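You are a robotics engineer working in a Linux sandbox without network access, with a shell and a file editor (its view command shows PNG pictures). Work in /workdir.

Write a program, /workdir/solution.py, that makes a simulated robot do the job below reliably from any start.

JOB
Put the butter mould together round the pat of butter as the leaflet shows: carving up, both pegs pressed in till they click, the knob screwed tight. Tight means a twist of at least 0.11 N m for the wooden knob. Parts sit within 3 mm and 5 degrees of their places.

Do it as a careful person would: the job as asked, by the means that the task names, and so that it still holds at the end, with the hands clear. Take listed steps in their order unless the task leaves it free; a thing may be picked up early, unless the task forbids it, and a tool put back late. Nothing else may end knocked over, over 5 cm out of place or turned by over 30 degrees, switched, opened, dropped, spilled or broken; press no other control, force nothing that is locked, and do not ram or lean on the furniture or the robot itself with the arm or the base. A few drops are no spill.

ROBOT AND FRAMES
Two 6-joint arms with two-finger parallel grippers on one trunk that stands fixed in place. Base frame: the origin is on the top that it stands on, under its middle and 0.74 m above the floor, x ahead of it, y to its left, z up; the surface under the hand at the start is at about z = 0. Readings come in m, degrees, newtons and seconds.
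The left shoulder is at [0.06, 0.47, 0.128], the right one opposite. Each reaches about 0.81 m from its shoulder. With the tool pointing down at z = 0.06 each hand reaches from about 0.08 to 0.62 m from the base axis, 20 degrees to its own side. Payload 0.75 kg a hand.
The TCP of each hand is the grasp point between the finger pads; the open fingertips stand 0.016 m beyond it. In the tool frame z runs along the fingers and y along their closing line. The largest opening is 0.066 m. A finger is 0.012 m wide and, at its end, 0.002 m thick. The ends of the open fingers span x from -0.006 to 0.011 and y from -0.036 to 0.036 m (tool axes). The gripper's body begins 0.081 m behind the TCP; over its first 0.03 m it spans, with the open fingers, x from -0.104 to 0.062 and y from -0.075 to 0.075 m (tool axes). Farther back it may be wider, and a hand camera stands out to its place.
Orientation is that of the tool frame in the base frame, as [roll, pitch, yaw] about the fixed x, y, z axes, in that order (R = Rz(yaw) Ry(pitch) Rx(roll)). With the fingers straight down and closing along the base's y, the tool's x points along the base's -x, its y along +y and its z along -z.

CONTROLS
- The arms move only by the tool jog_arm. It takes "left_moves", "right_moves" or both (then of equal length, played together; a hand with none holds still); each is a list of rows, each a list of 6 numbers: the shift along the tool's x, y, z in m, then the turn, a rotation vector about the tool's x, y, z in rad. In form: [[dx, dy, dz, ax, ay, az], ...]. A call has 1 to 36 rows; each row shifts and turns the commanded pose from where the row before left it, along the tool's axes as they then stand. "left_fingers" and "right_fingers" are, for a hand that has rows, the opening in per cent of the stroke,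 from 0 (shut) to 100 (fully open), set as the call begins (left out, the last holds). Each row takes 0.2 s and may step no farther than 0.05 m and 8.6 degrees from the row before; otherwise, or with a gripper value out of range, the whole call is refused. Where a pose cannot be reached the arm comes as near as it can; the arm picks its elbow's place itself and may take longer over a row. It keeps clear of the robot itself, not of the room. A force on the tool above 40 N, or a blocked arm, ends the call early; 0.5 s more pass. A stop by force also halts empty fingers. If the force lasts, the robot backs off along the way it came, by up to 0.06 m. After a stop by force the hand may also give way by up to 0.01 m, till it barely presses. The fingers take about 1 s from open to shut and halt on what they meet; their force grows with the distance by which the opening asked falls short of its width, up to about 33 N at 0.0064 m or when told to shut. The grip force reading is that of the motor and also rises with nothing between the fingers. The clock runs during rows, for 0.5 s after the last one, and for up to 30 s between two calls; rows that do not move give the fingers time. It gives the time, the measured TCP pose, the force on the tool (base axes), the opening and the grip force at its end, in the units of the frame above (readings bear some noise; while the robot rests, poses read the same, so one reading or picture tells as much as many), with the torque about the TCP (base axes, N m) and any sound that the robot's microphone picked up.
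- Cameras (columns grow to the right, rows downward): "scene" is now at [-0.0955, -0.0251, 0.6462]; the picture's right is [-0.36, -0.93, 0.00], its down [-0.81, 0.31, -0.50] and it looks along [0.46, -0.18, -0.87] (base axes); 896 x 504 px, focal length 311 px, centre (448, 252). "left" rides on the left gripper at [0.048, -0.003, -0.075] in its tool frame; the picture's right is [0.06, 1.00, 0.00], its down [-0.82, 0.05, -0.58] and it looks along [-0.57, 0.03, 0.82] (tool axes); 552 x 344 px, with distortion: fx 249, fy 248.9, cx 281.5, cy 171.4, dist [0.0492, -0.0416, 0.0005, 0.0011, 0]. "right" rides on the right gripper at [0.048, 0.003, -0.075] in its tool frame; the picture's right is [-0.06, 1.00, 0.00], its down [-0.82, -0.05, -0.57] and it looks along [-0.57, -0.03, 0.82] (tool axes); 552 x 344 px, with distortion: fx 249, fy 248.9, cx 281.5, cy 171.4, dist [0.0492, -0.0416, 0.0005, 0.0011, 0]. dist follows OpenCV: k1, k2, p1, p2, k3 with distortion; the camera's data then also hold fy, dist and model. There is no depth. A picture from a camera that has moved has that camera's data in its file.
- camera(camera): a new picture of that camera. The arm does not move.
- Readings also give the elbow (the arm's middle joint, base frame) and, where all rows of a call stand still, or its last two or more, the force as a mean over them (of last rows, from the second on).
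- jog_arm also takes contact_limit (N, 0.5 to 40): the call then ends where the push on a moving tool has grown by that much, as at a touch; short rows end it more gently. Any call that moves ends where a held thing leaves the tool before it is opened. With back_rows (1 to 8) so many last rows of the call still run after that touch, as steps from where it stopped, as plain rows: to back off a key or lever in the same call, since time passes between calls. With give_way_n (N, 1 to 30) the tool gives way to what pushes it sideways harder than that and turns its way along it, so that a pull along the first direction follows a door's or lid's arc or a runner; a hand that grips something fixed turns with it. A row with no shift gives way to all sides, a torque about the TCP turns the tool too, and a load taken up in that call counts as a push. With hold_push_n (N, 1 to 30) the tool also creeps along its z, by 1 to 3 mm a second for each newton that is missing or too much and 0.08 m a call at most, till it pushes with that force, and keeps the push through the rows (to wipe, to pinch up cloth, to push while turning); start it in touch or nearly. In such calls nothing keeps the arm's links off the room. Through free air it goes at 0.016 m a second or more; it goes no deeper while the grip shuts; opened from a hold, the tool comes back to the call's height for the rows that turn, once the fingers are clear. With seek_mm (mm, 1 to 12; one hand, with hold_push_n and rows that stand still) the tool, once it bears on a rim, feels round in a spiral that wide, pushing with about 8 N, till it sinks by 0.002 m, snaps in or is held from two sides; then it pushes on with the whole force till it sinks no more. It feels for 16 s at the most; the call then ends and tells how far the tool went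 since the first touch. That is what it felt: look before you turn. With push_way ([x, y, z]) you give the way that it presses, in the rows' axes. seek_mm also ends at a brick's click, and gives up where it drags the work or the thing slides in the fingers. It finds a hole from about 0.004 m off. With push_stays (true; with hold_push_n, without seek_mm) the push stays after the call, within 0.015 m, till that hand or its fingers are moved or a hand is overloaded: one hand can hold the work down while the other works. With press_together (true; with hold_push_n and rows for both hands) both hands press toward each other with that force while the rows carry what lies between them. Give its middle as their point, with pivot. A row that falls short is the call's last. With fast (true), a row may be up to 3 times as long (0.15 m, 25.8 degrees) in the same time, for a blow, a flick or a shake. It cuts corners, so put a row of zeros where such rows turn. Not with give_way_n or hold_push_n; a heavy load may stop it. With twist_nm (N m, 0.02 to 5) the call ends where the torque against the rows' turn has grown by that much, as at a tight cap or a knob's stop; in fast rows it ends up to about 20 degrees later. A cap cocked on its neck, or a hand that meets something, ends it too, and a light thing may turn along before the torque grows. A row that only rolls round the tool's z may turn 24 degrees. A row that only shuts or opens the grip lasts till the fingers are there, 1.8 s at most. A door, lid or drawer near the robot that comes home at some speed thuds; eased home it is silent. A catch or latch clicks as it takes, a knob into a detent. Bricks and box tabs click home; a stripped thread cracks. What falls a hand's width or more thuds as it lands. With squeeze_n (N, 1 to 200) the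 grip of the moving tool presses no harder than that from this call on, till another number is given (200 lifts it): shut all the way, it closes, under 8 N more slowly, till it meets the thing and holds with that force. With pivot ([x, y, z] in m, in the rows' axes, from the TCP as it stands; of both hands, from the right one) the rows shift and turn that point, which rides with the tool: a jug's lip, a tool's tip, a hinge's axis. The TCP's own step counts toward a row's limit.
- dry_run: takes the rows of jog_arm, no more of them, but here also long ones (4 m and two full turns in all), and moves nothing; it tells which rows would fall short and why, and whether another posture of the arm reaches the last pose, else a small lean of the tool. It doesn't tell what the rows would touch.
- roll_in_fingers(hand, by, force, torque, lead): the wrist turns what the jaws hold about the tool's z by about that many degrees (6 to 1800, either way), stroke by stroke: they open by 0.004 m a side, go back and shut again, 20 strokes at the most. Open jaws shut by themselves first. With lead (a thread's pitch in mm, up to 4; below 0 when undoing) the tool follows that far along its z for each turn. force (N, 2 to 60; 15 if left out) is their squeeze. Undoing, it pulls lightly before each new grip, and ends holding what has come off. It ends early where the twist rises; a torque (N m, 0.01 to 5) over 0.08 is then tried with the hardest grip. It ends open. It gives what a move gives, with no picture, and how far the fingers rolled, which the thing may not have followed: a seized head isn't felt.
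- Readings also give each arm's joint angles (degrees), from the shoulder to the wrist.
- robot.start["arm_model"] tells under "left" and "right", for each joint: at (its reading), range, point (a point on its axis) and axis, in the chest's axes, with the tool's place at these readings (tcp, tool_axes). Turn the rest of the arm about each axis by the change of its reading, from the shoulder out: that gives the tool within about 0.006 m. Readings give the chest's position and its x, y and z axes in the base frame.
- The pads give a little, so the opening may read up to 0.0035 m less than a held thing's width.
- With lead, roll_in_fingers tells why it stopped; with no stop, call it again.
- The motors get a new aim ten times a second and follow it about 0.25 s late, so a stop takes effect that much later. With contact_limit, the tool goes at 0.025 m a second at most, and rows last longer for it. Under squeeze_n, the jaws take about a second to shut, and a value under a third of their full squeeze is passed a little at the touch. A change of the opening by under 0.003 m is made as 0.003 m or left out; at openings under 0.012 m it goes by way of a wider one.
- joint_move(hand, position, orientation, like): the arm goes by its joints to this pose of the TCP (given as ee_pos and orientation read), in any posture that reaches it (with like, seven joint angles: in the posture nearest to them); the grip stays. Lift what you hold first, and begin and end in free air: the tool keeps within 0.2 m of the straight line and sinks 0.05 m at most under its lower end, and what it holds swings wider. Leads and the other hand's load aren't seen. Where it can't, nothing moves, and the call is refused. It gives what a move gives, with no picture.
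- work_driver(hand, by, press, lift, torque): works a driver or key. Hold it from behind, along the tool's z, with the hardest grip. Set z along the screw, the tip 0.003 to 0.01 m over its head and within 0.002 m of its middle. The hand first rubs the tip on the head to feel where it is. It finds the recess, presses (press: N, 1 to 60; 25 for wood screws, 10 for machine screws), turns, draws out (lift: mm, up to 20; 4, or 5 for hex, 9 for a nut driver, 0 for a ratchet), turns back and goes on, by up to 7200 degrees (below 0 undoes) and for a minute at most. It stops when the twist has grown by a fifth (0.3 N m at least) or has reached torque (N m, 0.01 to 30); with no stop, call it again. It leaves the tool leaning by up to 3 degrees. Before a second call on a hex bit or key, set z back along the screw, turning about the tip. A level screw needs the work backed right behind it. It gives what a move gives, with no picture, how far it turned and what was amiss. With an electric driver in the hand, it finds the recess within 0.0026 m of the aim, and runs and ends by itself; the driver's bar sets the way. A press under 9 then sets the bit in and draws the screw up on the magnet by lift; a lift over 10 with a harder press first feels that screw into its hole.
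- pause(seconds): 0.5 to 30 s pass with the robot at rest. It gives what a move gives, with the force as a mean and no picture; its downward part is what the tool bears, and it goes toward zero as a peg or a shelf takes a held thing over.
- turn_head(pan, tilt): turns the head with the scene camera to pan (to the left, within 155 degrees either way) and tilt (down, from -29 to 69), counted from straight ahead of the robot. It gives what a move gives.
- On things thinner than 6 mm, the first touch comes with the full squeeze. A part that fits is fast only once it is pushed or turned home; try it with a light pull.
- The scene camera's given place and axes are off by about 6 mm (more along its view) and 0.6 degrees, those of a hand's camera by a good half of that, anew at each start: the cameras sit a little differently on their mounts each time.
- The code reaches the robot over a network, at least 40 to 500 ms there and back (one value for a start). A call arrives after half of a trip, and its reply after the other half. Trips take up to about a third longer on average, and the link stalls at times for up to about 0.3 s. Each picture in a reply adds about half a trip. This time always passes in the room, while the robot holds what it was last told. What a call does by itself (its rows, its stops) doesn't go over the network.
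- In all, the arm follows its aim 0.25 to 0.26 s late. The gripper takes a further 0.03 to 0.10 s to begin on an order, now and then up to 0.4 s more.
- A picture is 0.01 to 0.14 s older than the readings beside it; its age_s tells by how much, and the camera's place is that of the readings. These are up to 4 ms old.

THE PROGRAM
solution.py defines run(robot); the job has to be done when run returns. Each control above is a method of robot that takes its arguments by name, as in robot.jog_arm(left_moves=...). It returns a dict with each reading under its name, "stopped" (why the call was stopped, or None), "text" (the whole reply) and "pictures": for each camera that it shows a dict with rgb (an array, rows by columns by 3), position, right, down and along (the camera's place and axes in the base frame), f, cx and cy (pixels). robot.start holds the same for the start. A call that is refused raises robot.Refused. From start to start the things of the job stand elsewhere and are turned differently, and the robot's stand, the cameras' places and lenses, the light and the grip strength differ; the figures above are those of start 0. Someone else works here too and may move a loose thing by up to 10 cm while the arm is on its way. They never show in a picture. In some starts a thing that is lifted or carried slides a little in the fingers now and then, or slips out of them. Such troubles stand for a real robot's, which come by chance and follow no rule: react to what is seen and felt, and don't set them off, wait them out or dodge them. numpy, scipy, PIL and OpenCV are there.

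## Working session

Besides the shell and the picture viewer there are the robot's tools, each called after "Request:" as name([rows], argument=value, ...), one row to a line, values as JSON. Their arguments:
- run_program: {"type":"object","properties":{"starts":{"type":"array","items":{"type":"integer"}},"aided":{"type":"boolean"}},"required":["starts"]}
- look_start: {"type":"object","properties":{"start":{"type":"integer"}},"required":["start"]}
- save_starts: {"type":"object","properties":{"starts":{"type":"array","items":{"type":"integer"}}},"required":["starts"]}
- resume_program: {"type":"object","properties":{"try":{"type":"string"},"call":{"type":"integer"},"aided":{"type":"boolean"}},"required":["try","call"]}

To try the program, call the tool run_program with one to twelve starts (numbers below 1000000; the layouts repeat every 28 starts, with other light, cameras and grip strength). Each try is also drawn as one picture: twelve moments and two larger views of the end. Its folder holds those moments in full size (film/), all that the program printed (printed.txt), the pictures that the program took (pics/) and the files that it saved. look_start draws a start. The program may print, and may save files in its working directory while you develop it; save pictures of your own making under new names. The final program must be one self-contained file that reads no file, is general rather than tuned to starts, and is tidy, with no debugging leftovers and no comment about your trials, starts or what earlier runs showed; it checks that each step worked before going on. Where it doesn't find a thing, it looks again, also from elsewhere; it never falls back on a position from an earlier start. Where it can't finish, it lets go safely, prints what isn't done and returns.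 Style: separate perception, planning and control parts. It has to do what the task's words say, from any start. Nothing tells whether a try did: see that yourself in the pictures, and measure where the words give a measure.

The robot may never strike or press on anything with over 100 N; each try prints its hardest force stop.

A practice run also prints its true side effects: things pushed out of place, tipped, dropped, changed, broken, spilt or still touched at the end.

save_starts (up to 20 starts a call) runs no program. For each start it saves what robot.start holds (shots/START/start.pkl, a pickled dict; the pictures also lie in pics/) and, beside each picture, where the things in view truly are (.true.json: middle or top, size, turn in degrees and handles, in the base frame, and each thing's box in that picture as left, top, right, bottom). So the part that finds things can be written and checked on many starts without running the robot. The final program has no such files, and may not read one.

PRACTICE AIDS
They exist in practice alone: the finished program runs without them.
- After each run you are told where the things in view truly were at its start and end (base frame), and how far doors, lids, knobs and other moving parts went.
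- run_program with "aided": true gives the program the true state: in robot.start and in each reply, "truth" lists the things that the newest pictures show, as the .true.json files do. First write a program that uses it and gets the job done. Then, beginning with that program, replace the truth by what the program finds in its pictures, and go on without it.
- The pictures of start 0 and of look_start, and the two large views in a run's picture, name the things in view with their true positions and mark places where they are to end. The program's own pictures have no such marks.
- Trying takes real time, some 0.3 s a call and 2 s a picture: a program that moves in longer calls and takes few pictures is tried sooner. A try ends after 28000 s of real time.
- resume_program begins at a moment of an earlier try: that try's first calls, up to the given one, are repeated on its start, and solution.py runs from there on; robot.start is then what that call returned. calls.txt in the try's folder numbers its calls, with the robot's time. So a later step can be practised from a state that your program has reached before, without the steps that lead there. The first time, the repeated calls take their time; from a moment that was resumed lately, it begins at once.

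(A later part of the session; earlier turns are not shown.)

```bash
cd /workdir; cat src/d_world.py src/e_observer.py; cat dev/exp_full.py dev/harness.py dev/build.py
```

```text
class Part:
    """What is known of a part: where it is, and whether it is in a hand, in its seat or propped up by a rack or so."""

    def __init__(self, kind, pose=None, propped=False):
        self.kind, self.shape, self.pose, self.propped = kind, SHAPES[kind], pose, propped
        self.seat = self.holder = None
        self.doubted = False


class World:
    """The things on the table as last seen."""

    LOOSE = ("base", "butter", "plate", "block", "yoke", "yoke", "knob")

    def __init__(self):
        self.board = None
        self.parts = [Part(kind) for kind in self.LOOSE]
        self.parts += [Part(kind, propped=True) for kind in RACKED for _ in RACKED[kind]]
        self.base = self.parts[0]

    def of_kind(self, kind):
        return [part for part in self.parts if part.kind == kind]

    def loose(self):
        """The parts that lie about by themselves, or may do so."""
        return [part for part in self.parts
                if part.seat is None and part.holder is None and (part.doubted or not part.propped)]

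    def set_board(self, pose):
        self.board = levelled(pose, BOARD_TOP)
        for kind in RACKED:
            for part, place in zip(self.of_kind(kind), RACKED[kind]):
                if part.propped:
                    part.pose = self.board @ place

    def move_base(self, pose):
        """Takes the seated parts along."""
        self.base.pose = pose
        for part in self.parts:
            if part.seat is not None:
                part.pose = pose @ part.seat

    def move_all(self, motion):
        """Moves all but the base."""
        self.board = motion @ self.board
        for part in self.parts[1:]:
            if part.pose is not None:
                part.pose = motion @ part.pose

    def mould(self):
        """The base with the boards that are seated in it as one shape, and the parts that make it up."""
        parts = [part for part in self.parts if part.seat is not None and part.kind in ("block", "side", "end")]
        return Group([(self.base.shape, np.eye(4))] + [(part.shape, part.seat) for part in parts]), [self.base] + parts

    def open_seats(self, kind):
        return [seat for seat in SEATS[kind] if all(apart(part.seat, seat)[0] > 0.02 for part in self.of_kind(kind)
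                                                    if part.seat is not None)]

    def props(self, kind):
        """The free places in racks and in the mould where a part of this kind can stand."""
        places = [self.board @ place for place in RACKED.get(kind, [])]
        places += [self.base.pose @ seat for seat in self.open_seats(kind)]
        return [place for place in places if all(part.pose is None or apart(part.pose, place)[0] > 0.02
                                                 for part in self.of_kind(kind))]

    def things(self, *but):
        """Shapes and poses of all that stands on the table."""
        return ([(SHAPES["board"], self.board), (LEAFLET[0], self.board @ LEAFLET[1])]
                + [(part.shape, part.pose) for part in self.parts
                   if part.pose is not None and part.holder is None and part not in but])


def levelled(pose, height):
    return frame(turn(Z * np.arctan2(pose[1, 0], pose[0, 0])), [pose[0, 3], pose[1, 3], height])


class Calibration:
    """How an arm's true joint angles and its camera's true mount differ from the readings."""

    MOUNTS = {"left": frame(turn([-0.4901, -0.4604, 1.4583]), [0.0478, -0.0028, -0.0743]),
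              "right": frame(turn([-0.4695, -0.4968, 1.5731]), [0.048, 0.0031, -0.0744])}
    PRIOR = np.array([2.5] * 6 + [0.7] * 3) * DEG

    def __init__(self, name, kinematics):
        self.kinematics = kinematics
        self.read_mount = self.mount = self.MOUNTS[name]
        self.terms = np.zeros(9)
        self.views = []
        self.board_redness = None

    def error(self, q, terms=None):
        """True less read angles: an offset for each joint, and a sag for the three that carry weight."""
        terms = self.terms if terms is None else terms
        upper, fore, hand = np.sin(np.cumsum([q[1] + Kinematics.BEND, q[2] - Kinematics.BEND, q[4]]))
        sag = terms[6:] * [upper + 0.6 * fore + 0.2 * hand - 1, fore + 0.4 * hand - 1, hand]
        return terms[:6] + [0, sag[0], sag[1], 0, sag[2], 0]

    def true_angles(self, read_pose, terms=None):
        q = self.kinematics.solve(read_pose)
        return q + self.error(q, terms)

    def read_angles(self, q):
        return q - self.error(q - self.error(q))

    def fit_mount(self, data, opening):
        """Finds the camera's place on the hand from a picture of the open fingers."""
        picture = Picture(data)
        picture.pose = self.read_mount
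        grid = pose_grid(np.eye(4), [span(9 * MM, MM)] * 3)
        fit = best_fit(picture, finger_shape(opening), grid, weights(spread(3, 0.25)))
        dbg("mount", fit.quality, difference(fit.pose, np.eye(4)) / spread(1, 1))
        if fit.quality > 0.5:
            self.mount = inverse(fit.pose) @ self.read_mount


def fit_joints(calibrations, base):
    """Fits the arms' joint errors and the base's pose to all views of the base; returns that pose."""
    def base_pose(x):
        return nudged(base, np.r_[x[-3:-1], 0, 0, 0, x[-1]])

    def misses(x):
        out = [x[-3:] / [0.01, 0.01, 2 * DEG]]
        for calibration, terms in zip(calibrations, x[:-3].reshape(-1, 9)):
            out.append(terms / calibration.PRIOR)
            for read_pose, seen in calibration.views:
                tool = calibration.kinematics.forward(calibration.true_angles(read_pose, terms))
                out.append(difference(tool @ calibration.mount @ seen, base_pose(x)) / spread(0.7, 0.15))
        return np.concatenate(out)

    guess = np.r_[np.concatenate([c.terms for c in calibrations]), np.zeros(3)]
    x = least_squares(misses, guess, x_scale=0.01).x
    x = least_squares(misses, x, x_scale=0.01, loss="cauchy", f_scale=3).x
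    for calibration, terms in zip(calibrations, x[:-3].reshape(-1, 9)):
        calibration.terms = terms
    return base_pose(x)


class Observer:
    """Keeps the world up to date from the cameras' pictures."""

    # The least merit of a part found in a survey, and the least quality of a fit that is believed.
    FOUND, SEEN = 0.6, 0.55

    def __init__(self, world, arms):
        self.world, self.arms = world, arms

    def hands(self, looker, but=None):
        """The other hand and the held parts, as things that hide others from an arm's camera."""
        return ([hand_at(arm.tool, arm.opening) for arm in self.arms if arm is not looker]
                + [(arm.part.shape, arm.tool @ arm.grip) for arm in self.arms if arm.part not in (None, but)])

    # ---- the whole table

    def scene(self, data):
        """A survey of the scene camera's picture, with the camera's pose set right by the work board."""
        picture = Picture(data)
        survey = Survey(picture)
        seen = survey.board().pose
        if self.world.board is None:
            self.world.set_board(seen)
        picture.pose = self.world.board @ inverse(seen) @ picture.pose
        return survey

    def confirmed(self, survey, part):
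        """Whether the part is where it was, or at least hidden there."""
        others = self.world.things(part)
        if survey.picture.in_sight(carry(part.pose, part.shape.core), others).mean() < 0.5:
            return True
        fit = survey.near(part.shape, part.pose, survey.likeness(part.kind, others), others)
        dbg("confirm", part.kind, fit.quality, difference(fit.pose, part.pose) / spread(1, 1))
        return fit.quality > self.FOUND and apart(fit.pose, part.pose)[0] < 6 * MM

    def take_stock(self, survey):
        """Confirms where the loose parts lie, and looks for those that are not there."""
        world = self.world
        missing = [part for part in world.loose() if part.pose is None or not self.confirmed(survey, part)]
        for part in missing:
            part.pose = None
        for part in missing:
            others = world.things()
            fits = [survey.find(part.kind, world.board, others)]
            if part.doubted and part is not world.base and world.base.pose is not None:
                likeness = survey.likeness(part.kind, [])
                fits += [survey.near(part.shape, place, likeness, others) for place in world.props(part.kind)]
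            fit = max(fits, key=lambda f: f.quality)
            dbg("find", part.kind, *[f.quality for f in fits], fit.pose is not None and difference(fit.pose, np.eye(4)) / spread(1, 1))
            if fit.quality > self.FOUND:
                part.pose, part.propped = fit.pose, fit is not fits[0]
                if part is world.base:
                    world.move_base(fit.pose)

    def calibration_view(self, arm, surveyed):
        """Looks at the base and learns from it how the arm's readings are off."""
        world, calibration = self.world, arm.calibration
        picture = arm.look()
        grid = pose_grid(world.base.pose, [span(0.048, 0.004)] * 2 + [span(0.012, 0.012)],
                         np.outer(span(9 * DEG, 3 * DEG), Z))
        fit = best_fit(picture, world.base.shape, grid, weights(spread(20, 5)), world.things(world.base), 3, 5)
        dbg("calibrate", arm.name, fit.quality, difference(fit.pose, world.base.pose) / spread(1, 1))
        if fit.quality > 0.5:
            calibration.board_redness = picture.board_redness(world.board, world.things())
            calibration.views.append((arm.read, inverse(picture.pose) @ fit.pose))
            world.base.pose = fit_joints([each.calibration for each in self.arms], surveyed)

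    # ---- one part

    def spot(self, arm, part, reach, least, guesses=None):
        """Measures a part that should lie within `reach` of where it was last seen."""
        picture, fits, step = arm.look(), [], max(1.5 * MM, reach / 8)
        twist = [0] if part.shape.profile is not None else span(reach / MM * 0.5 * DEG, step / MM * DEG)
        others = self.world.things(part) + self.hands(arm, part)
        for guess in guesses or [part.pose]:
            grid = pose_grid(guess, [span(reach, step)] * 2 + [span(4 * MM * bool(part.holder), 2 * MM)],
                             np.outer(twist, Z))
            fits.append(best_fit(picture, part.shape, grid, weights(spread([8, 8, 3], [1.5, 1.5, 6])), others,
                                 step / MM))
        fit = max(fits, key=lambda f: f.quality)
        dbg("spot", part.kind, fit.quality, fit.count, difference(fit.pose, part.pose) / spread(1, 1))
        part.doubted = fit.quality < least
        if part.doubted:
            raise Trouble(f"the {part.kind} is not where it was")
        part.pose = fit.pose

    def in_hand(self, arm, slack=3 * MM):
        """Measures how the held part sits in the fingers."""
        picture = arm.look()
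        fit = fit_held(picture, arm.part.shape, arm.tool, arm.centred_grip(), slack,
                       self.world.things() + self.hands(arm, arm.part))
        dbg("held", fit.quality, fit.count, difference(inverse(arm.tool) @ fit.pose, arm.grip) / spread(1, 1))
        if fit.quality > self.SEEN:
            arm.grip = inverse(arm.tool) @ fit.pose

    # ---- a part and the mould

    def fit_mould(self, picture, others):
        mould, members = self.world.mould()
        grid = pose_grid(self.world.base.pose, [span(8 * MM, 2 * MM)] * 2 + [span(3 * MM, 3 * MM)],
                         np.outer(span(2 * DEG, DEG), Z))
        return best_fit(picture, mould, grid, weights(spread([5, 5, 3], [1, 1, 2])),
                        self.world.things(*members) + others, 2)

    def combine(self, part, pose, prior, fits):
        """Moves the base to where both hands' cameras see it, and returns the part's pose then.

        `fits` holds the mould's and the part's fit for each camera, that of the working hand first.
        """
        dbg("fits", *[f"{fit.quality:.2f}/{fit.count}" for pair in fits for fit in pair])
        for name, pair in zip(("mould", part.kind), zip(*fits)):
            if max(fit.quality for fit in pair) < self.SEEN:
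                raise Trouble(f"the {name} is not to be seen where it should be")
        base, pose = fuse([levelled(self.world.base.pose, BASE_TOP), pose],
                          [weights(spread([5, 5, 2], [0.7, 0.7, 2])), prior],
                          list(zip(fits, (spread(0.01, 0.01), spread(3, 0.7)))))
        dbg("base", difference(base, self.world.base.pose) / spread(1, 1))
        self.world.move_base(base)
        return pose

    def sight(self, arm, watcher, slack=3 * MM):
        """Measures the held part against the mould."""
        part, pictures, fits = arm.part, [arm.look(), watcher.look()], []
        tool, grip = arm.tool, arm.centred_grip()
        for picture, hand in zip(pictures, ([], [hand_at(tool, arm.opening)])):
            fits.append([self.fit_mould(picture, hand + [(part.shape, tool @ grip)]),
                         fit_held(picture, part.shape, tool, grip, slack + 2 * MM * len(hand),
                                  self.world.things() + hand)])
        if part.kind == "knob" and fits[0][1].quality > self.SEEN:
            fits[1][1] = Fit(None)
        prior = grip_prior(tool, tool @ grip, spread([4, 0.5, 4], [0.7, 6, 0.7]))
        grip = inverse(tool) @ self.combine(part, tool @ grip, prior, fits)
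        dbg("grip", difference(grip, arm.grip) / spread(1, 1))
        arm.grip = grip

    def inspect(self, arm, watcher, part, place):
        """The measured pose of a part that should be at a place in the mould."""
        world, fits = self.world, []
        for looker in (arm, watcher):
            picture, hands = looker.look(), self.hands(looker)
            mould = self.fit_mould(picture, hands + [(part.shape, world.base.pose @ place)])
            base = mould.pose if mould.quality > self.SEEN else world.base.pose
            grid = pose_grid(base @ place, [span(3 * MM, 1.5 * MM)] * 2 + [span(6 * MM, 1.5 * MM) + 3 * MM])
            fits.append([mould, best_fit(picture, part.shape, grid, weights(spread([2, 2, 3], 2)),
                                         world.things(part) + hands)])
        return self.combine(part, world.base.pose @ place, weights(spread([2, 2, 4], 2)), fits)
from built import *
import built,harness,time,pickle
from harness import save
S=spread(1,1)
RESUME=None
def main(job):
    job.ATTEMPTS=4
    if not hasattr(job,'done'):
        job.persist(job.calibrate); job.done=0; save(job,'cal')
    while job.done<12:
        job.persist(job.seat,job.STEPS[job.done]); job.done+=1; save(job,f's{job.done}')
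    job.clear_hands(); print('ALL DONE')
import pickle,time,os,traceback,importlib,io,sys,cv2,numpy as np
np.set_printoptions(precision=2,suppress=True,linewidth=200)
import built
def packed(r):
    r=dict(r); r.pop('truth',None)
    if r.get('pictures'): r['pictures']={k:{**d,'rgb':cv2.imencode('.png',np.asarray(d['rgb']))[1]} for k,d in r['pictures'].items()}
    return r
def unpacked(r):
    for d in (r.get('pictures') or {}).values(): d['rgb']=cv2.imdecode(d['rgb'],-1)
    return r
def read_log(run):
    f=open(run+'/log.pkl','rb'); st=unpacked(pickle.load(f)); L=[]
    try:
        while True: L.append(pickle.load(f))
    except (EOFError,pickle.UnpicklingError): return st,L
class Proxy:
    """Counts and logs the calls."""
    def __init__(s,robot,n=0):
        s.r=robot; s.n=n; s.start=robot.start; s.Refused=robot.Refused; s.clock=robot.start.get('clock',0); s.job=None; s.real=0
        s.log=open('log.pkl','wb'); pickle.dump(packed(robot.start),s.log)
    def __getattr__(s,name):
        if name.startswith('__'): raise AttributeError(name)
        def f(**k):
            t=time.time(); r=getattr(s.r,name)(**k); s.n+=1; built.CALL[0]=s.n; s.clock=r.get('clock',s.clock); s.real+=time.time()-t
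            s.last=r; s.dt=time.time()-t
            if r.get('stopped') or r.get('heard'): built.dbg('EVENT',name,r.get('stopped'),r.get('heard'))
            pickle.dump((s.n,name,k,packed(r),snapshot(s.job) if name=='camera' else None),s.log); s.log.flush(); return r
        return f
def bare(d):
    p=built.Picture.__new__(built.Picture); p.__dict__.update(d); p.clear=cv2.imdecode(d['clear'],-1); return p
class P(pickle.Pickler):
    def persistent_id(s,o):
        if isinstance(o,Proxy): return 'robot'
        if isinstance(o,built.Shape):
            for k,v in built.SHAPES.items():
                if v is o: return k
    def reducer_override(s,o):
        if isinstance(o,built.Picture): return bare,({**{k:getattr(o,k) for k in('focal','centre','distortion','pose')},'clear':cv2.imencode('.png',o.clear)[1]},)
        return NotImplemented
class U(pickle.Unpickler):
    robot=None
    def persistent_load(s,k): return s.robot if k=='robot' else built.SHAPES[k]
def snapshot(job):
    b=io.BytesIO(); P(b).dump(job); return b.getvalue()
def restore(data,robot=None):
    u=U(io.BytesIO(data)); u.robot=robot; return u.load()
def save(job,name):
    pickle.dump((job.robot.n,snapshot(job)),open(f'ck_{name}.pkl','wb')); built.dbg(f'[ck {name} call {job.robot.n} t={job.robot.clock:.0f} real {time.time()-T0:.0f} robot {job.robot.real:.0f} cpu {time.process_time():.0f}]')
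def run(robot):
    global T0; T0=time.time()
    import exp
    p=Proxy(robot); built.OUT[0]=open('dbg.txt','w',buffering=1)
    if exp.RESUME:
        p.n,data=pickle.load(open(f'/workdir/runs/{exp.RESUME[0]}/ck_{exp.RESUME[1]}.pkl','rb')); job=restore(data,p)
    else: job=built.Job(p)
    p.job=job
    try: exp.main(job)
    except BaseException as e:
        traceback.print_exc(file=built.OUT[0]); print('EXC',repr(e),[f'{f.name}:{f.lineno}' for f in traceback.extract_tb(e.__traceback__)[2:]])
    finally:
        save(job,'last'); print(f'[last call {p.n} real {time.time()-T0:.0f}]')
import glob,sys,re
src=''.join(open(f).read() for f in sorted(glob.glob('/workdir/src/[a-z]_*.py')))
DBG='''
QUIET=[False]; OUT=[None]; CALL=[0]
def dbg(*a):
    if not QUIET[0]: print(CALL[0],*[round(float(x),2) if isinstance(x,(float,np.floating)) else x for x in a],file=OUT[0])
'''
open('/workdir/dev/built.py','w').write(src+DBG)
final=re.sub(r'(?m)^ *dbg\(.*\n','',src)
compile(src,'built','exec'); compile(final,'final','exec'); open('/workdir/dev/final.py','w').write(final)
if len(sys.argv)>1 and sys.argv[1]=='final': open('/workdir/solution.py','w').write(final)
else: open('/workdir/solution.py','w').write("import sys\nsys.path.insert(0,'/workdir/dev')\nimport harness\ndef run(robot):\n    harness.run(robot)\n")
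```

```bash
cd /workdir; cat src/c_perception.py; cat dev/sub.py; ls runs | tail -8
```

```text
# ======================================================================
# Perception
# ======================================================================

# How many pixels a whole edge may be seen off its true place.
EDGE_BIAS = 0.35


class Picture:
    """A camera's picture together with the camera's pose."""

    def __init__(self, data):
        self.rgb = np.asarray(data["rgb"])
        self.focal = np.array([data["f"], data.get("fy") or data["f"]])
        self.centre = np.array([data["cx"], data["cy"]])
        self.distortion = np.zeros(5) if data.get("dist") is None else np.array(data["dist"], float)
        left, _, right = np.linalg.svd(np.array([data["right"], data["down"], data["along"]]).T)
        self.pose = frame(left @ right, data["position"])
        self.light = cv2.GaussianBlur((self.rgb.astype(np.float32) / 255) ** 2.2, (0, 0), 0.6)
        self.clear = np.zeros(self.rgb.shape[:2], np.uint8)
        self.clear[3:-3, 3:-3] = 1
        self.fields = {}
        self.redness = np.log((self.light[..., 0] + 0.002) / (self.light[..., 2] + 0.002))
        self.warm = None

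    def pixels(self, points):
        local = (points - self.pose[:3, 3]) @ self.pose[:3, :3]
        depth = np.maximum(local[..., 2], MM)
        x, y = local[..., 0] / depth, local[..., 1] / depth
        r2 = np.minimum(x * x + y * y, 2.2)
        k1, k2, p1, p2, k3 = self.distortion
        gain = 1 + r2 * (k1 + r2 * (k2 + r2 * k3))
        return np.stack([x * gain + 2 * p1 * x * y + p2 * (r2 + 2 * x * x),
                         y * gain + p1 * (r2 + 2 * y * y) + 2 * p2 * x * y], -1) * self.focal + self.centre

    @staticmethod
    def sample(image, pixels, how=cv2.INTER_LINEAR):
        flat = np.clip(pixels, -9, 9999).reshape(-1, 1, 2).astype(np.float32)
        rows = [cv2.remap(image, flat[k:k + 32000], None, how) for k in range(0, len(flat), 32000)]
        values = np.concatenate(rows) if rows else np.zeros((0,) + image.shape[2:])
        return values.reshape(pixels.shape[:-1] + image.shape[2:])

    def shows(self, pixels):
        return self.sample(self.clear, pixels, cv2.INTER_NEAREST) > 0

    def in_sight(self, points, others):
        """Which of the points are in the picture, with none of the other things before them."""
        keep = self.shows(self.pixels(points))
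        for other, pose in others:
            back = inverse(pose)
            keep[keep] = ~behind(carry(back, points[keep]), carry(back, self.pose[None, :3, 3])[0], other.boxes)
        return keep

    def board_redness(self, board, others):
        points = carry(board, np.array(list(itertools.product(span(0.14, 0.01), span(0.4, 0.01), [MM]))))
        return np.percentile(self.sample(self.redness, self.pixels(points[self.in_sight(points, others)])), 35)

    def mark_warm(self, board_redness):
        """Marks what has the colour of wood or butter, unlike the racks, the work board and the arms."""
        self.warm = np.clip((self.redness - board_redness - 0.6) / 0.3, 0, 1).astype(np.float32)

    def warmth(self, shape, poses, others):
        """For each pose, the share of the shape's face that has a part's colour."""
        core = thinned([shape.core], 60)[0]
        core = core[self.in_sight(carry(poses[len(poses) // 2], core), others)]
        if self.warm is None or len(core) < 6:
            return np.ones(len(poses))
        pixels = self.pixels(carry(poses, core))
        shown = self.shows(pixels)
        return (self.sample(self.warm, pixels) * shown).sum(1) / np.maximum(shown.sum(1), 1)

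    def mask_fingers(self, tool, opening):
        share = np.linspace(0, 1, 8)[:, None]
        outer = FINGER_TIP + (FINGER_OUTER - FINGER_TIP) * share
        inner = FINGER_HEEL + (FINGER_INNER - FINGER_HEEL) * 1.15 * share
        rim = np.r_[inner[::-1], outer, FINGER_OUTER + Y * 0.07 * share]
        hidden = np.zeros_like(self.clear)
        for side in (1, -1):
            polygon = self.pixels(carry(tool, on_finger(rim, side, opening)))
            polygon = np.r_[polygon, [[polygon[-1, 0], 2 * len(hidden)]]]
            cv2.fillPoly(hidden, [polygon.round().astype(np.int32)], 1)
        self.clear &= 1 - cv2.dilate(hidden, np.ones((7, 7), np.uint8))

    def edge_field(self, blur):
        """Each pixel's edge direction as a doubled angle, shorter where the edge is faint."""
        if blur not in self.fields:
            smooth = cv2.GaussianBlur(self.rgb.astype(np.float32), (0, 0), blur)
            gx, gy = cv2.Sobel(smooth, cv2.CV_32F, 1, 0) / 8, cv2.Sobel(smooth, cv2.CV_32F, 0, 1) / 8
            xx, xy, yy = (gx * gx).sum(2), (gx * gy).sum(2), (gy * gy).sum(2)
            field = np.dstack([xx - yy, 2 * xy]) / (xx + yy + 30 / blur ** 2)[..., None]
            self.fields[blur] = cv2.GaussianBlur(field * self.clear[..., None], (0, 0), 0.6 * blur)
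        return self.fields[blur]

    def find_edges(self, pixels, normals, reach):
        """How far along its normal each pixel's edge lies, and how sure that is (0 to 1)."""
        offsets = span(reach + 1, 0.5)
        along = normals[:, None, None, ::-1] * [-1, 1] * np.array([-1.2, 0, 1.2])[:, None]
        line = pixels[:, None] + offsets[:, None] * normals[:, None]
        light = np.maximum(self.sample(self.light, line[:, :, None] + along, cv2.INTER_CUBIC).mean(2), 0)
        slope = np.linalg.norm(light[:, 2:] - light[:, :-2], axis=2)
        shade = 255 * light ** (1 / 2.2)
        contrast = np.linalg.norm(shade[:, 3:-1] - shade[:, 1:-3], axis=2)
        before, middle, after = slope[:, :-2], slope[:, 1:-1], slope[:, 2:]
        contrast *= (middle >= before) & (middle > after) & self.shows(line[:, 2:-2])
        offsets = offsets[2:-2]
        best = np.arange(len(pixels)), np.argmax(np.sqrt(contrast) * np.exp(-(offsets / reach) ** 2), 1)
        curve = np.minimum(before[best] - 2 * middle[best] + after[best], -1e-9)
        fine = 0.5 * np.clip(0.5 * (before[best] - after[best]) / curve, -1, 1)
        return offsets[best[1]] + fine, np.clip((contrast[best] - 3) / 8, 0, 1)

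    def silhouette(self, shape, pose):
        covered = np.zeros_like(self.clear)
        for bounds in shape.boxes:
            corners = self.pixels(carry(pose, box_points(bounds, 1))).clip(-2000, 3000)
            cv2.fillConvexPoly(covered, cv2.convexHull(corners.round().astype(np.int32)), 1)
        return covered

    def projected_edges(self, pose, points, tangents):
        """Pixels and unit normals of edge points; poses may come in a stack."""
        pixels = self.pixels(carry(pose, points))
        along = unit(self.pixels(carry(pose, points + 0.1 * MM * tangents)) - pixels)
        return pixels, along[..., ::-1] * [-1, 1]


def edges_in_sight(picture, shape, pose, others=(), gap=0.0):
    """The shape's edge points, tangents and edge numbers that the picture should show.

    With `gap`, marks and edges that run closer to each other than so many pixels are left out.
    """
    eye = picture.pose[:3, 3]
    points, tangents, edge = shape.outline(carry(inverse(pose), eye[None])[0])
    placed = carry(pose, points)
    pixels, normals = picture.projected_edges(pose, points, tangents)
    keep = picture.in_sight(placed, others) & (np.abs((unit(placed - eye) * (tangents @ pose[:3, :3].T)).sum(1)) < 0.97)
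    points, tangents, edge, pixels, normals = (a[keep] for a in (points, tangents, edge, pixels, normals))
    keep = (edge >= 0) | (gap == 0)
    if gap and len(points):
        a, b = cKDTree(pixels).query_pairs(gap + 3, output_type="ndarray").T
        across = np.abs(((pixels[a] - pixels[b]) * normals[a]).sum(1))
        close = (edge[a] != edge[b]) & (np.abs((normals[a] * normals[b]).sum(1)) > 0.9)
        close &= (across < gap) & (across > 0.3)
        keep[a[close]] = keep[b[close]] = False
    return points[keep], tangents[keep], edge[keep]


def thinned(arrays, most):
    pick = np.linspace(0, len(arrays[0]) - 1, min(most, len(arrays[0]))).astype(int)
    return [array[pick] for array in arrays]


def edge_agreement(picture, edges, poses, blur):
    """For each pose, how well the picture's edges run along the given ones (-1 to 1)."""
    scores = []
    for first in range(0, len(poses), 1000):
        pixels, normals = picture.projected_edges(poses[first:first + 1000], *edges[:2])
        field = picture.sample(picture.edge_field(blur), pixels)
        nx, ny = normals[..., 0], normals[..., 1]
        scores.append((field[..., 0] * (nx * nx - ny * ny) + 2 * field[..., 1] * nx * ny).mean(1))
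    return np.concatenate(scores)


def pose_grid(pose, shifts, turns=((0, 0, 0),)):
    """The pose under every combination of the shifts (three lists) and the turns."""
    shifts = np.array(list(itertools.product(*shifts)))
    poses = np.tile(pose, (len(turns), len(shifts), 1, 1))
    poses[..., :3, :3] = (turn(np.array(turns, float)) @ pose[:3, :3])[:, None]
    poses[..., :3, 3] += shifts
    return poses.reshape(-1, 4, 4)


class Fit:
    """A pose that fits a picture, the share of its edges found there, and what they tell of the pose."""

    def __init__(self, pose, quality=0.0, count=0, information=np.zeros((6, 6))):
        self.pose, self.quality, self.count, self.information = pose, quality, count, information


def edge_slopes(picture, pose, points, normals):
    """The pixels of edge points, and how they move along their normals as the pose is nudged."""
    trials = np.array([pose] + [nudged(pose, 1e-6 * step) for step in np.eye(6)])
    pixels = picture.pixels(carry(trials, points))
    return pixels[0], ((pixels[1:] - pixels[0]) * normals).sum(-1).T / 1e-6


def weighed(slope, weight, edge):
    """The slopes times their weights, given that each edge as a whole may be seen a little off its place."""
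    members = (edge == np.unique(edge)[:, None]) * weight
    shared = members @ slope / (members.sum(1) + EDGE_BIAS ** -2)[:, None]
    return slope * weight[:, None] - members.T @ shared


def telling(picture, shape, pose, others):
    """The information that a fit to this view would give."""
    points, tangents, edge = edges_in_sight(picture, shape, pose, others, gap=3)
    if len(points) < 12:
        return np.zeros((6, 6))
    slope = edge_slopes(picture, pose, points, picture.projected_edges(pose, points, tangents)[1])[1]
    return slope.T @ weighed(slope, np.ones(len(edge)), edge)


def weights(sigma, axes=EYE):
    """The information in standard deviations along and about the given axes."""
    whiten = np.kron(np.eye(2), axes.T) / sigma[:, None]
    return whiten.T @ whiten


def fit_edges(picture, shape, pose, prior, others=(), reaches=(5, 3, 2, 1.5)):
    """Moves the pose till the shape's edges lie on the picture's; `prior` is the information that holds it back."""
    expected = pose
    for reach in reaches:
        points, tangents, edge = edges_in_sight(picture, shape, pose, others, gap=2.2 if reach <= 3 else 0)
        if len(points) < 12:
            return Fit(pose)
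        pixels, normals = picture.projected_edges(pose, points, tangents)
        offset, sure = picture.find_edges(pixels, normals, reach)
        targets = pixels + normals * offset[:, None]
        for _ in range(4):
            pixels, slope = edge_slopes(picture, pose, points, normals)
            miss = ((pixels - targets) * normals).sum(1)
            pull = weighed(slope, sure / (1 + (miss / (0.2 * reach)) ** 2) / (0.4 * reach) ** 2, edge).T
            change = np.linalg.solve(pull @ slope + prior, pull @ miss + prior @ difference(pose, expected))
            pose = nudged(pose, -change)
    say = np.sqrt((slope * np.linalg.solve(slope.T @ slope + prior, slope.T).T).sum(1))
    quality = np.average(sure * np.exp(-0.5 * (miss / 0.6) ** 2), weights=say)
    return Fit(pose, quality * min(1, 0.3 + picture.warmth(shape, pose[None], others)[0]), len(points), pull @ slope)


def best_fit(picture, shape, poses, prior, others=(), blur=1.5, tries=3):
    """Fits the shape, beginning from the most promising of the poses."""
    edges = thinned(edges_in_sight(picture, shape, poses[len(poses) // 2], others), 160)
    best = Fit(poses[len(poses) // 2])
    if len(edges[0]) < 12:
        return best
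    scores = edge_agreement(picture, edges, poses, blur) + 0.5 * picture.warmth(shape, poses, others)
    probes = picture.pixels(carry(poses, thinned(edges, 5)[0]))
    for _ in range(tries):
        top = np.argmax(scores)
        fit = fit_edges(picture, shape, poses[top], prior, others)
        best = max(best, fit, key=lambda f: f.quality * min(1, 1.3 * f.count / len(edges[0])))
        scores[np.linalg.norm(probes - probes[top], axis=-1).mean(1) < 3 * blur] = -1
        if best.quality > 0.92 or scores.max() < 0:
            break
    return best


def grip_prior(tool, pose, sigma):
    """The information on a held part's pose, from standard deviations at the pads and along the tool's axes."""
    at_pads = lever(carry(tool, PADS[None])[0] - pose[:3, 3])
    return at_pads.T @ weights(sigma, tool[:3, :3]) @ at_pads


def fit_held(picture, shape, tool, grip, slack, others):
    """Fits a part that may have slid by `slack` between the fingers, and swung about their closing line."""
    step = max(slack / 6, MM)
    shifts = pose_grid(np.eye(4), [span(slack, step), span(2 * MM, 2 * MM), span(slack, step)],
                       np.outer(span(slack / MM * 1.5 * DEG, step / MM * DEG), Y))
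    pads = frame(position=PADS)
    return best_fit(picture, shape, tool @ pads @ shifts @ inverse(pads) @ grip,
                    grip_prior(tool, tool @ grip, spread([4, 2, 4], [1, 5, 1])), others, max(1.2, step / MM), 4)


def fuse(poses, priors, views):
    """The poses of some things that best suit their priors and their fits in the pictures of several cameras.

    A view holds a fit for each thing, and how far its camera's pose may be off, as seen at the first thing.
    """
    blocks = np.eye(6 * (len(poses) + len(views))).reshape(-1, 6, 6 * (len(poses) + len(views)))
    rows = [(block, np.zeros(6), prior) for block, prior in zip(blocks, priors + [weights(s) for _, s in views])]
    steady = len(rows)
    for (fits, _), camera in zip(views, blocks[len(poses):]):
        for fit, pose, block in zip(fits, poses, blocks):
            if fit.quality > 0.5:
                rows.append((block + lever(pose[:3, 3] - poses[0][:3, 3]) @ camera, difference(fit.pose, pose),
                             fit.information))
    trust = np.ones(len(rows))
    for _ in range(8):
        change = np.linalg.solve(sum(t * a.T @ w @ a for t, (a, _, w) in zip(trust, rows)),
                                 sum(t * a.T @ w @ b for t, (a, b, w) in zip(trust, rows)))
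        trust[steady:] = [1 / (1 + (a @ change - b) @ w @ (a @ change - b) / 30) for a, b, w in rows[steady:]]
    dbg("fuse", trust[steady:], blocks[-1] @ change / spread(1, 1))
    return [nudged(pose, block @ change) for pose, block in zip(poses, blocks)]


def ground_height(points, board):
    local = carry(inverse(board), points)
    return BOARD_TOP * np.all(np.abs(local[..., :2]) < SHAPES["board"].bounds[1, :2], -1)


def laid(shape, lying, yaw, spot):
    """The level pose of a shape that lies in a given way with its middle over a spot."""
    corners = box_points(shape.bounds, 1) @ lying.T
    return frame(turn(Z * yaw), spot) @ frame(lying, -np.r_[corners.mean(0)[:2], corners[:, 2].min()])


def resting(shape, pose, board):
    """The pose in which the shape comes to rest there: flat, or leaning on the board's edge."""
    middle = carry(pose, shape.bounds.mean(0)[None])[0]
    points = carry(pose, shape.skin)
    points = points[points[:, 2] < middle[2]]
    arm = points - middle
    lift, roll, pitch = linprog([1, 0, 0], -np.c_[np.ones(len(arm)), arm[:, 1], -arm[:, 0]],
                                points[:, 2] - ground_height(points, board),
                                bounds=[(None, None), (-0.3, 0.3), (-0.3, 0.3)]).x
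    tilt = turn([roll, pitch, 0])
    return frame(tilt @ pose[:3, :3], middle + Z * lift + tilt @ (pose[:3, 3] - middle))


def rests_near(shape, pose, board):
    """The resting poses that a slightly wrong idea of the board's edge leaves open."""
    found = []
    for shift in [(0, 0, 0), *itertools.product((0.012, -0.012), (0.012, -0.012), [0])]:
        rest = resting(shape, pose, shifted(board, shift))
        new = all(apart(rest, other)[0] > 4 * MM or apart(rest, other)[1] > 4 * DEG for other in found)
        if new and apart(rest, pose)[1] < 0.29:
            found.append(rest)
    return found or [pose]


class Survey:
    """Finds the work board and the loose parts in a picture of the scene camera."""

    def __init__(self, picture):
        self.picture = picture
        logs = np.log(picture.light + 0.002)
        patch = np.array(list(itertools.product(span(0.1, 0.005) + 0.35, span(0.3, 0.005), [BOARD_TOP])))
        seen = picture.sample(logs, picture.pixels(patch)[picture.shows(picture.pixels(patch))])
        blue = seen[:, 2] - seen[:, 0]
        logs -= np.median(seen[blue >= np.percentile(blue, 70)], 0)
        self.tones = np.dstack([logs[..., 0] - logs[..., 1], logs[..., 2] - logs[..., 1], logs[..., 1]])

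    def likeness(self, kind, others):
        """How much each pixel that shows none of the other things has the colour of this kind of part."""
        likeness = np.exp(-0.5 * (((self.tones - COLOURS[kind]) / [0.2, 0.22, 0.8]) ** 2).sum(2))
        for shape, pose in others:
            if shape is not SHAPES["board"]:
                likeness *= 1 - self.picture.silhouette(shape, pose)
        return likeness.astype(np.float32)

    def board(self):
        poses = pose_grid(at(350, 0, 12), (span(0.1, 0.005), span(0.2, 0.005), [0]),
                          Z * span(6 * DEG, 1 * DEG)[:, None])
        return best_fit(self.picture, SHAPES["board"], poses, weights(spread([20, 20, 10], [1, 1, 5])))

    def merit(self, shape, pose, likeness, others):
        """Rewards edges and colour where the pose has them, and punishes the colour round about."""
        edges = edges_in_sight(self.picture, shape, pose, others)
        if len(edges[0]) < 12:
            return 0
        inside = self.picture.silhouette(shape, pose)
        around = cv2.dilate(inside, np.ones((15, 15))) - cv2.dilate(inside, np.ones((3, 3)))
        colour = ((likeness * inside).sum() - (likeness ** 2 * around).sum()) / inside.sum()
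        return edge_agreement(self.picture, edges, pose[None], 0.8)[0] + colour

    def candidates(self, shape, lying, board, likeness):
        """The likeliest level poses of a part that lies in a given way, by colour and edges."""
        picture, found = self.picture, []
        places = np.array(list(itertools.product(span(0.3, 0.005) + 0.35, span(0.6, 0.005), [0])))
        places[:, 2] = ground_height(places, board)
        density = picture.sample(cv2.GaussianBlur(likeness, (0, 0), 5),
                                 picture.pixels(places + 0.7 * Z * np.ptp((shape.bounds @ lying.T)[:, 2])))
        spots = places[density > 0.3 * density.max()]
        tiles = np.unique(np.floor(spots[:, :2] / 0.12), axis=0, return_inverse=True)[1].ravel()
        round_part = shape.profile is not None and lying is EYE
        yaws = [0] if round_part else np.arange(0, 180 if lying is EYE else 360, 6)
        for tile, yaw in itertools.product(np.unique(tiles), yaws):
            poses = np.tile(laid(shape, lying, yaw * DEG, np.zeros(3)), (np.sum(tiles == tile), 1, 1))
            poses[:, :3, 3] += spots[tiles == tile]
            edges = thinned(edges_in_sight(picture, shape, poses[len(poses) // 2]), 70)
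            if len(edges[0]) > 12:
                inside = picture.pixels(carry(poses, thinned([shape.core], 30)[0]))
                scores = edge_agreement(picture, edges, poses, 1.2) + 0.7 * picture.sample(likeness, inside).mean(1)
                found += [(scores[k], poses[k]) for k in np.argsort(-scores)[:2]]
        chosen = []
        for _, pose in sorted(found, key=lambda item: -item[0])[:100]:
            if all(apart(pose, other)[0] > 0.008 or apart(pose, other)[1] > 10 * DEG for other in chosen):
                chosen.append(pose)
        return chosen[:6]

    def near(self, shape, pose, likeness, others):
        prior = weights(spread([10, 10, 1], [1, 1, 8]))
        pose = fit_edges(self.picture, shape, pose, prior, others, reaches=(4, 3, 2, 1.5)).pose
        return Fit(pose, self.merit(shape, pose, likeness, others))

    def find(self, kind, board, others):
        """The best fit of a kind of part anywhere but in the places of the other things."""
        shape, best = SHAPES[kind], Fit(None)
        likeness = self.likeness(kind, others)
        for lying in LYING.get(kind, [EYE]):
            for pose in self.candidates(shape, lying, board, likeness):
                for rest in rests_near(shape, pose, board):
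                    best = max(best, self.near(shape, rest, likeness, others), key=lambda fit: fit.quality)
        return best
def sub(fn,a,b,n=1):
    fn='/workdir/src/'+fn; s=open(fn).read(); assert s.count(a)>=1,(fn,a); open(fn,'w').write(s.replace(a,b,n))
def between(fn,a,b,new):
    fn='/workdir/src/'+fn; s=open(fn).read(); i=s.index(a); j=s.index(b,i) if b else len(s); open(fn,'w').write(s[:i]+new+s[j:])
044_start29
045_start29
046_start29
047_start29
048_start28
048_start31
048_start32
048_start39
```

```bash
cd /workdir; for r in 047_start29 048_start31 048_start39; do echo $r; grep -E "twists|stroke|plate rose|EVENT" runs/$r/dbg.txt | tail -16 | cut -c1-200; done; cat dev/calls.py
```

```text
047_start29
534 plate rose 10.46 [  -0.03   -1.3    12.49    0.27    1.28 -139.78]
540 stroke 0 False 139.88 0.04 31.0 [-0.14 -0.71  3.79]
545 stroke 1 False 139.99 0.04 30.8 [-0.23 -0.36  2.9 ]
550 stroke 2 False 139.8 0.01 30.8 [-0.76 -0.25  0.18]
555 stroke 3 False 139.9 0.02 31.0 [ 0.08 -0.04  1.  ]
560 stroke 4 False 139.73 0.04 30.8 [-0.43  0.05 -1.  ]
565 stroke 5 False 139.63 0.09 31.0 [ 0.69  0.16 -0.41]
570 EVENT jog_arm stopped in row 3 (left hand): the torque grew by the amount asked; the commanded pose is now the measured one None
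571 stroke 6 True -122.8 0.04 30.8 [0.17 0.47 1.76]
583 twists [0.12 0.17 0.2  0.24 0.14 0.23 0.23 0.16 0.22] free [0.04 0.04 0.01 0.02 0.04]
048_start31
471 EVENT jog_arm None snap
544 EVENT jog_arm None snap
625 plate rose 9.75 [  -2.13    1.38   16.55   -0.21    0.47 -139.54]
631 stroke 0 False 139.75 0.02 30.8 [0.32 1.45 3.07]
636 stroke 1 False 139.56 0.02 30.8 [0.29 1.73 2.47]
641 stroke 2 False 139.57 0.03 30.8 [0.43 1.86 1.58]
646 stroke 3 False 139.38 0.01 30.8 [ 0.99  1.74 -0.14]
651 stroke 4 False 139.71 -0.02 30.8 [ 1.01  1.57 -2.23]
656 stroke 5 False 139.61 0.04 30.8 [ 0.79  1.63 -2.34]
661 EVENT jog_arm stopped in row 3 (left hand): the torque grew by the amount asked; the commanded pose is now the measured one None
662 stroke 6 True -122.11 0.0 30.8 [ 2.15 -0.28 -0.87]
674 twists [0.12 0.21 0.23 0.15 0.17 0.22 0.12 0.19 0.2 ] free [ 0.02  0.02  0.03  0.01 -0.02]
048_start39
478 EVENT jog_arm None snap
568 plate rose 10.04 [   1.06    1.22   11.66   -0.8    -0.37 -139.75]
574 stroke 0 False 139.78 0.1 31.0 [-0.41 -2.33  0.6 ]
579 stroke 1 False 140.0 0.04 30.8 [-0.52 -0.79  1.21]
584 stroke 2 False 139.98 0.04 30.8 [-0.51 -1.31  1.01]
589 stroke 3 False 139.89 0.04 30.8 [-1.32 -1.77 -0.28]
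594 stroke 4 False 139.59 0.05 30.8 [-1.28 -2.1  -1.09]
599 stroke 5 False 139.9 0.06 31.0 [-1.16 -2.03 -2.58]
604 EVENT jog_arm stopped in row 4 (right hand): the torque grew by the amount asked; the commanded pose is now the measured one None
605 stroke 6 True -115.47 0.01 30.8 [-1.84  0.47 -2.28]
617 twists [0.14 0.11 0.04 0.17 0.13 0.11 0.13 0.09 0.13] free [0.1  0.04 0.04 0.04 0.05]
618 EVENT jog_arm stopped in row 25 (right hand): the held thing left the tool; the commanded pose is now the measured one None
619 stroke 7 True 129.15 0.05 0.0 [-8.    9.93 -0.1 ]
629 EVENT jog_arm stopped in row 1 (right hand): the held thing left the tool; the commanded pose is now the measured one None
632 twists [ 0.16  0.05  0.15  0.05  0.08  0.02 -0.02  0.1   0.1 ] free [0.1  0.04 0.04 0.04 0.05]
633 stroke 8 False 140.0 0.02 0.0 [-1.74 -3.94 -2.87]
# usage: calls.py RUN first last : per call, force / joints / command lead
import sys; sys.path.insert(0,'/workdir/dev')
import harness,glob,numpy as np
st,L=harness.read_log(sorted(glob.glob(f'/workdir/runs/{sys.argv[1]}*'))[0])
for n,name,kw,r,snap in L:
    if int(sys.argv[2])<=n<=int(sys.argv[3]) and name!='camera':
        for h in ('left','right'):
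            if h+'_moves' in kw or kw.get('hand')==h:
                print(n,h,len(kw.get(h+'_moves',[])),'pos',np.array(r[h+'_ee_pos'])*1e3,'F',r[h+'_wrist_force'],'M',r[h+'_moment'],'q',np.delete(r[h+'_joint angles'],[2]).round(0),'open',r[h+'_opening'])
```

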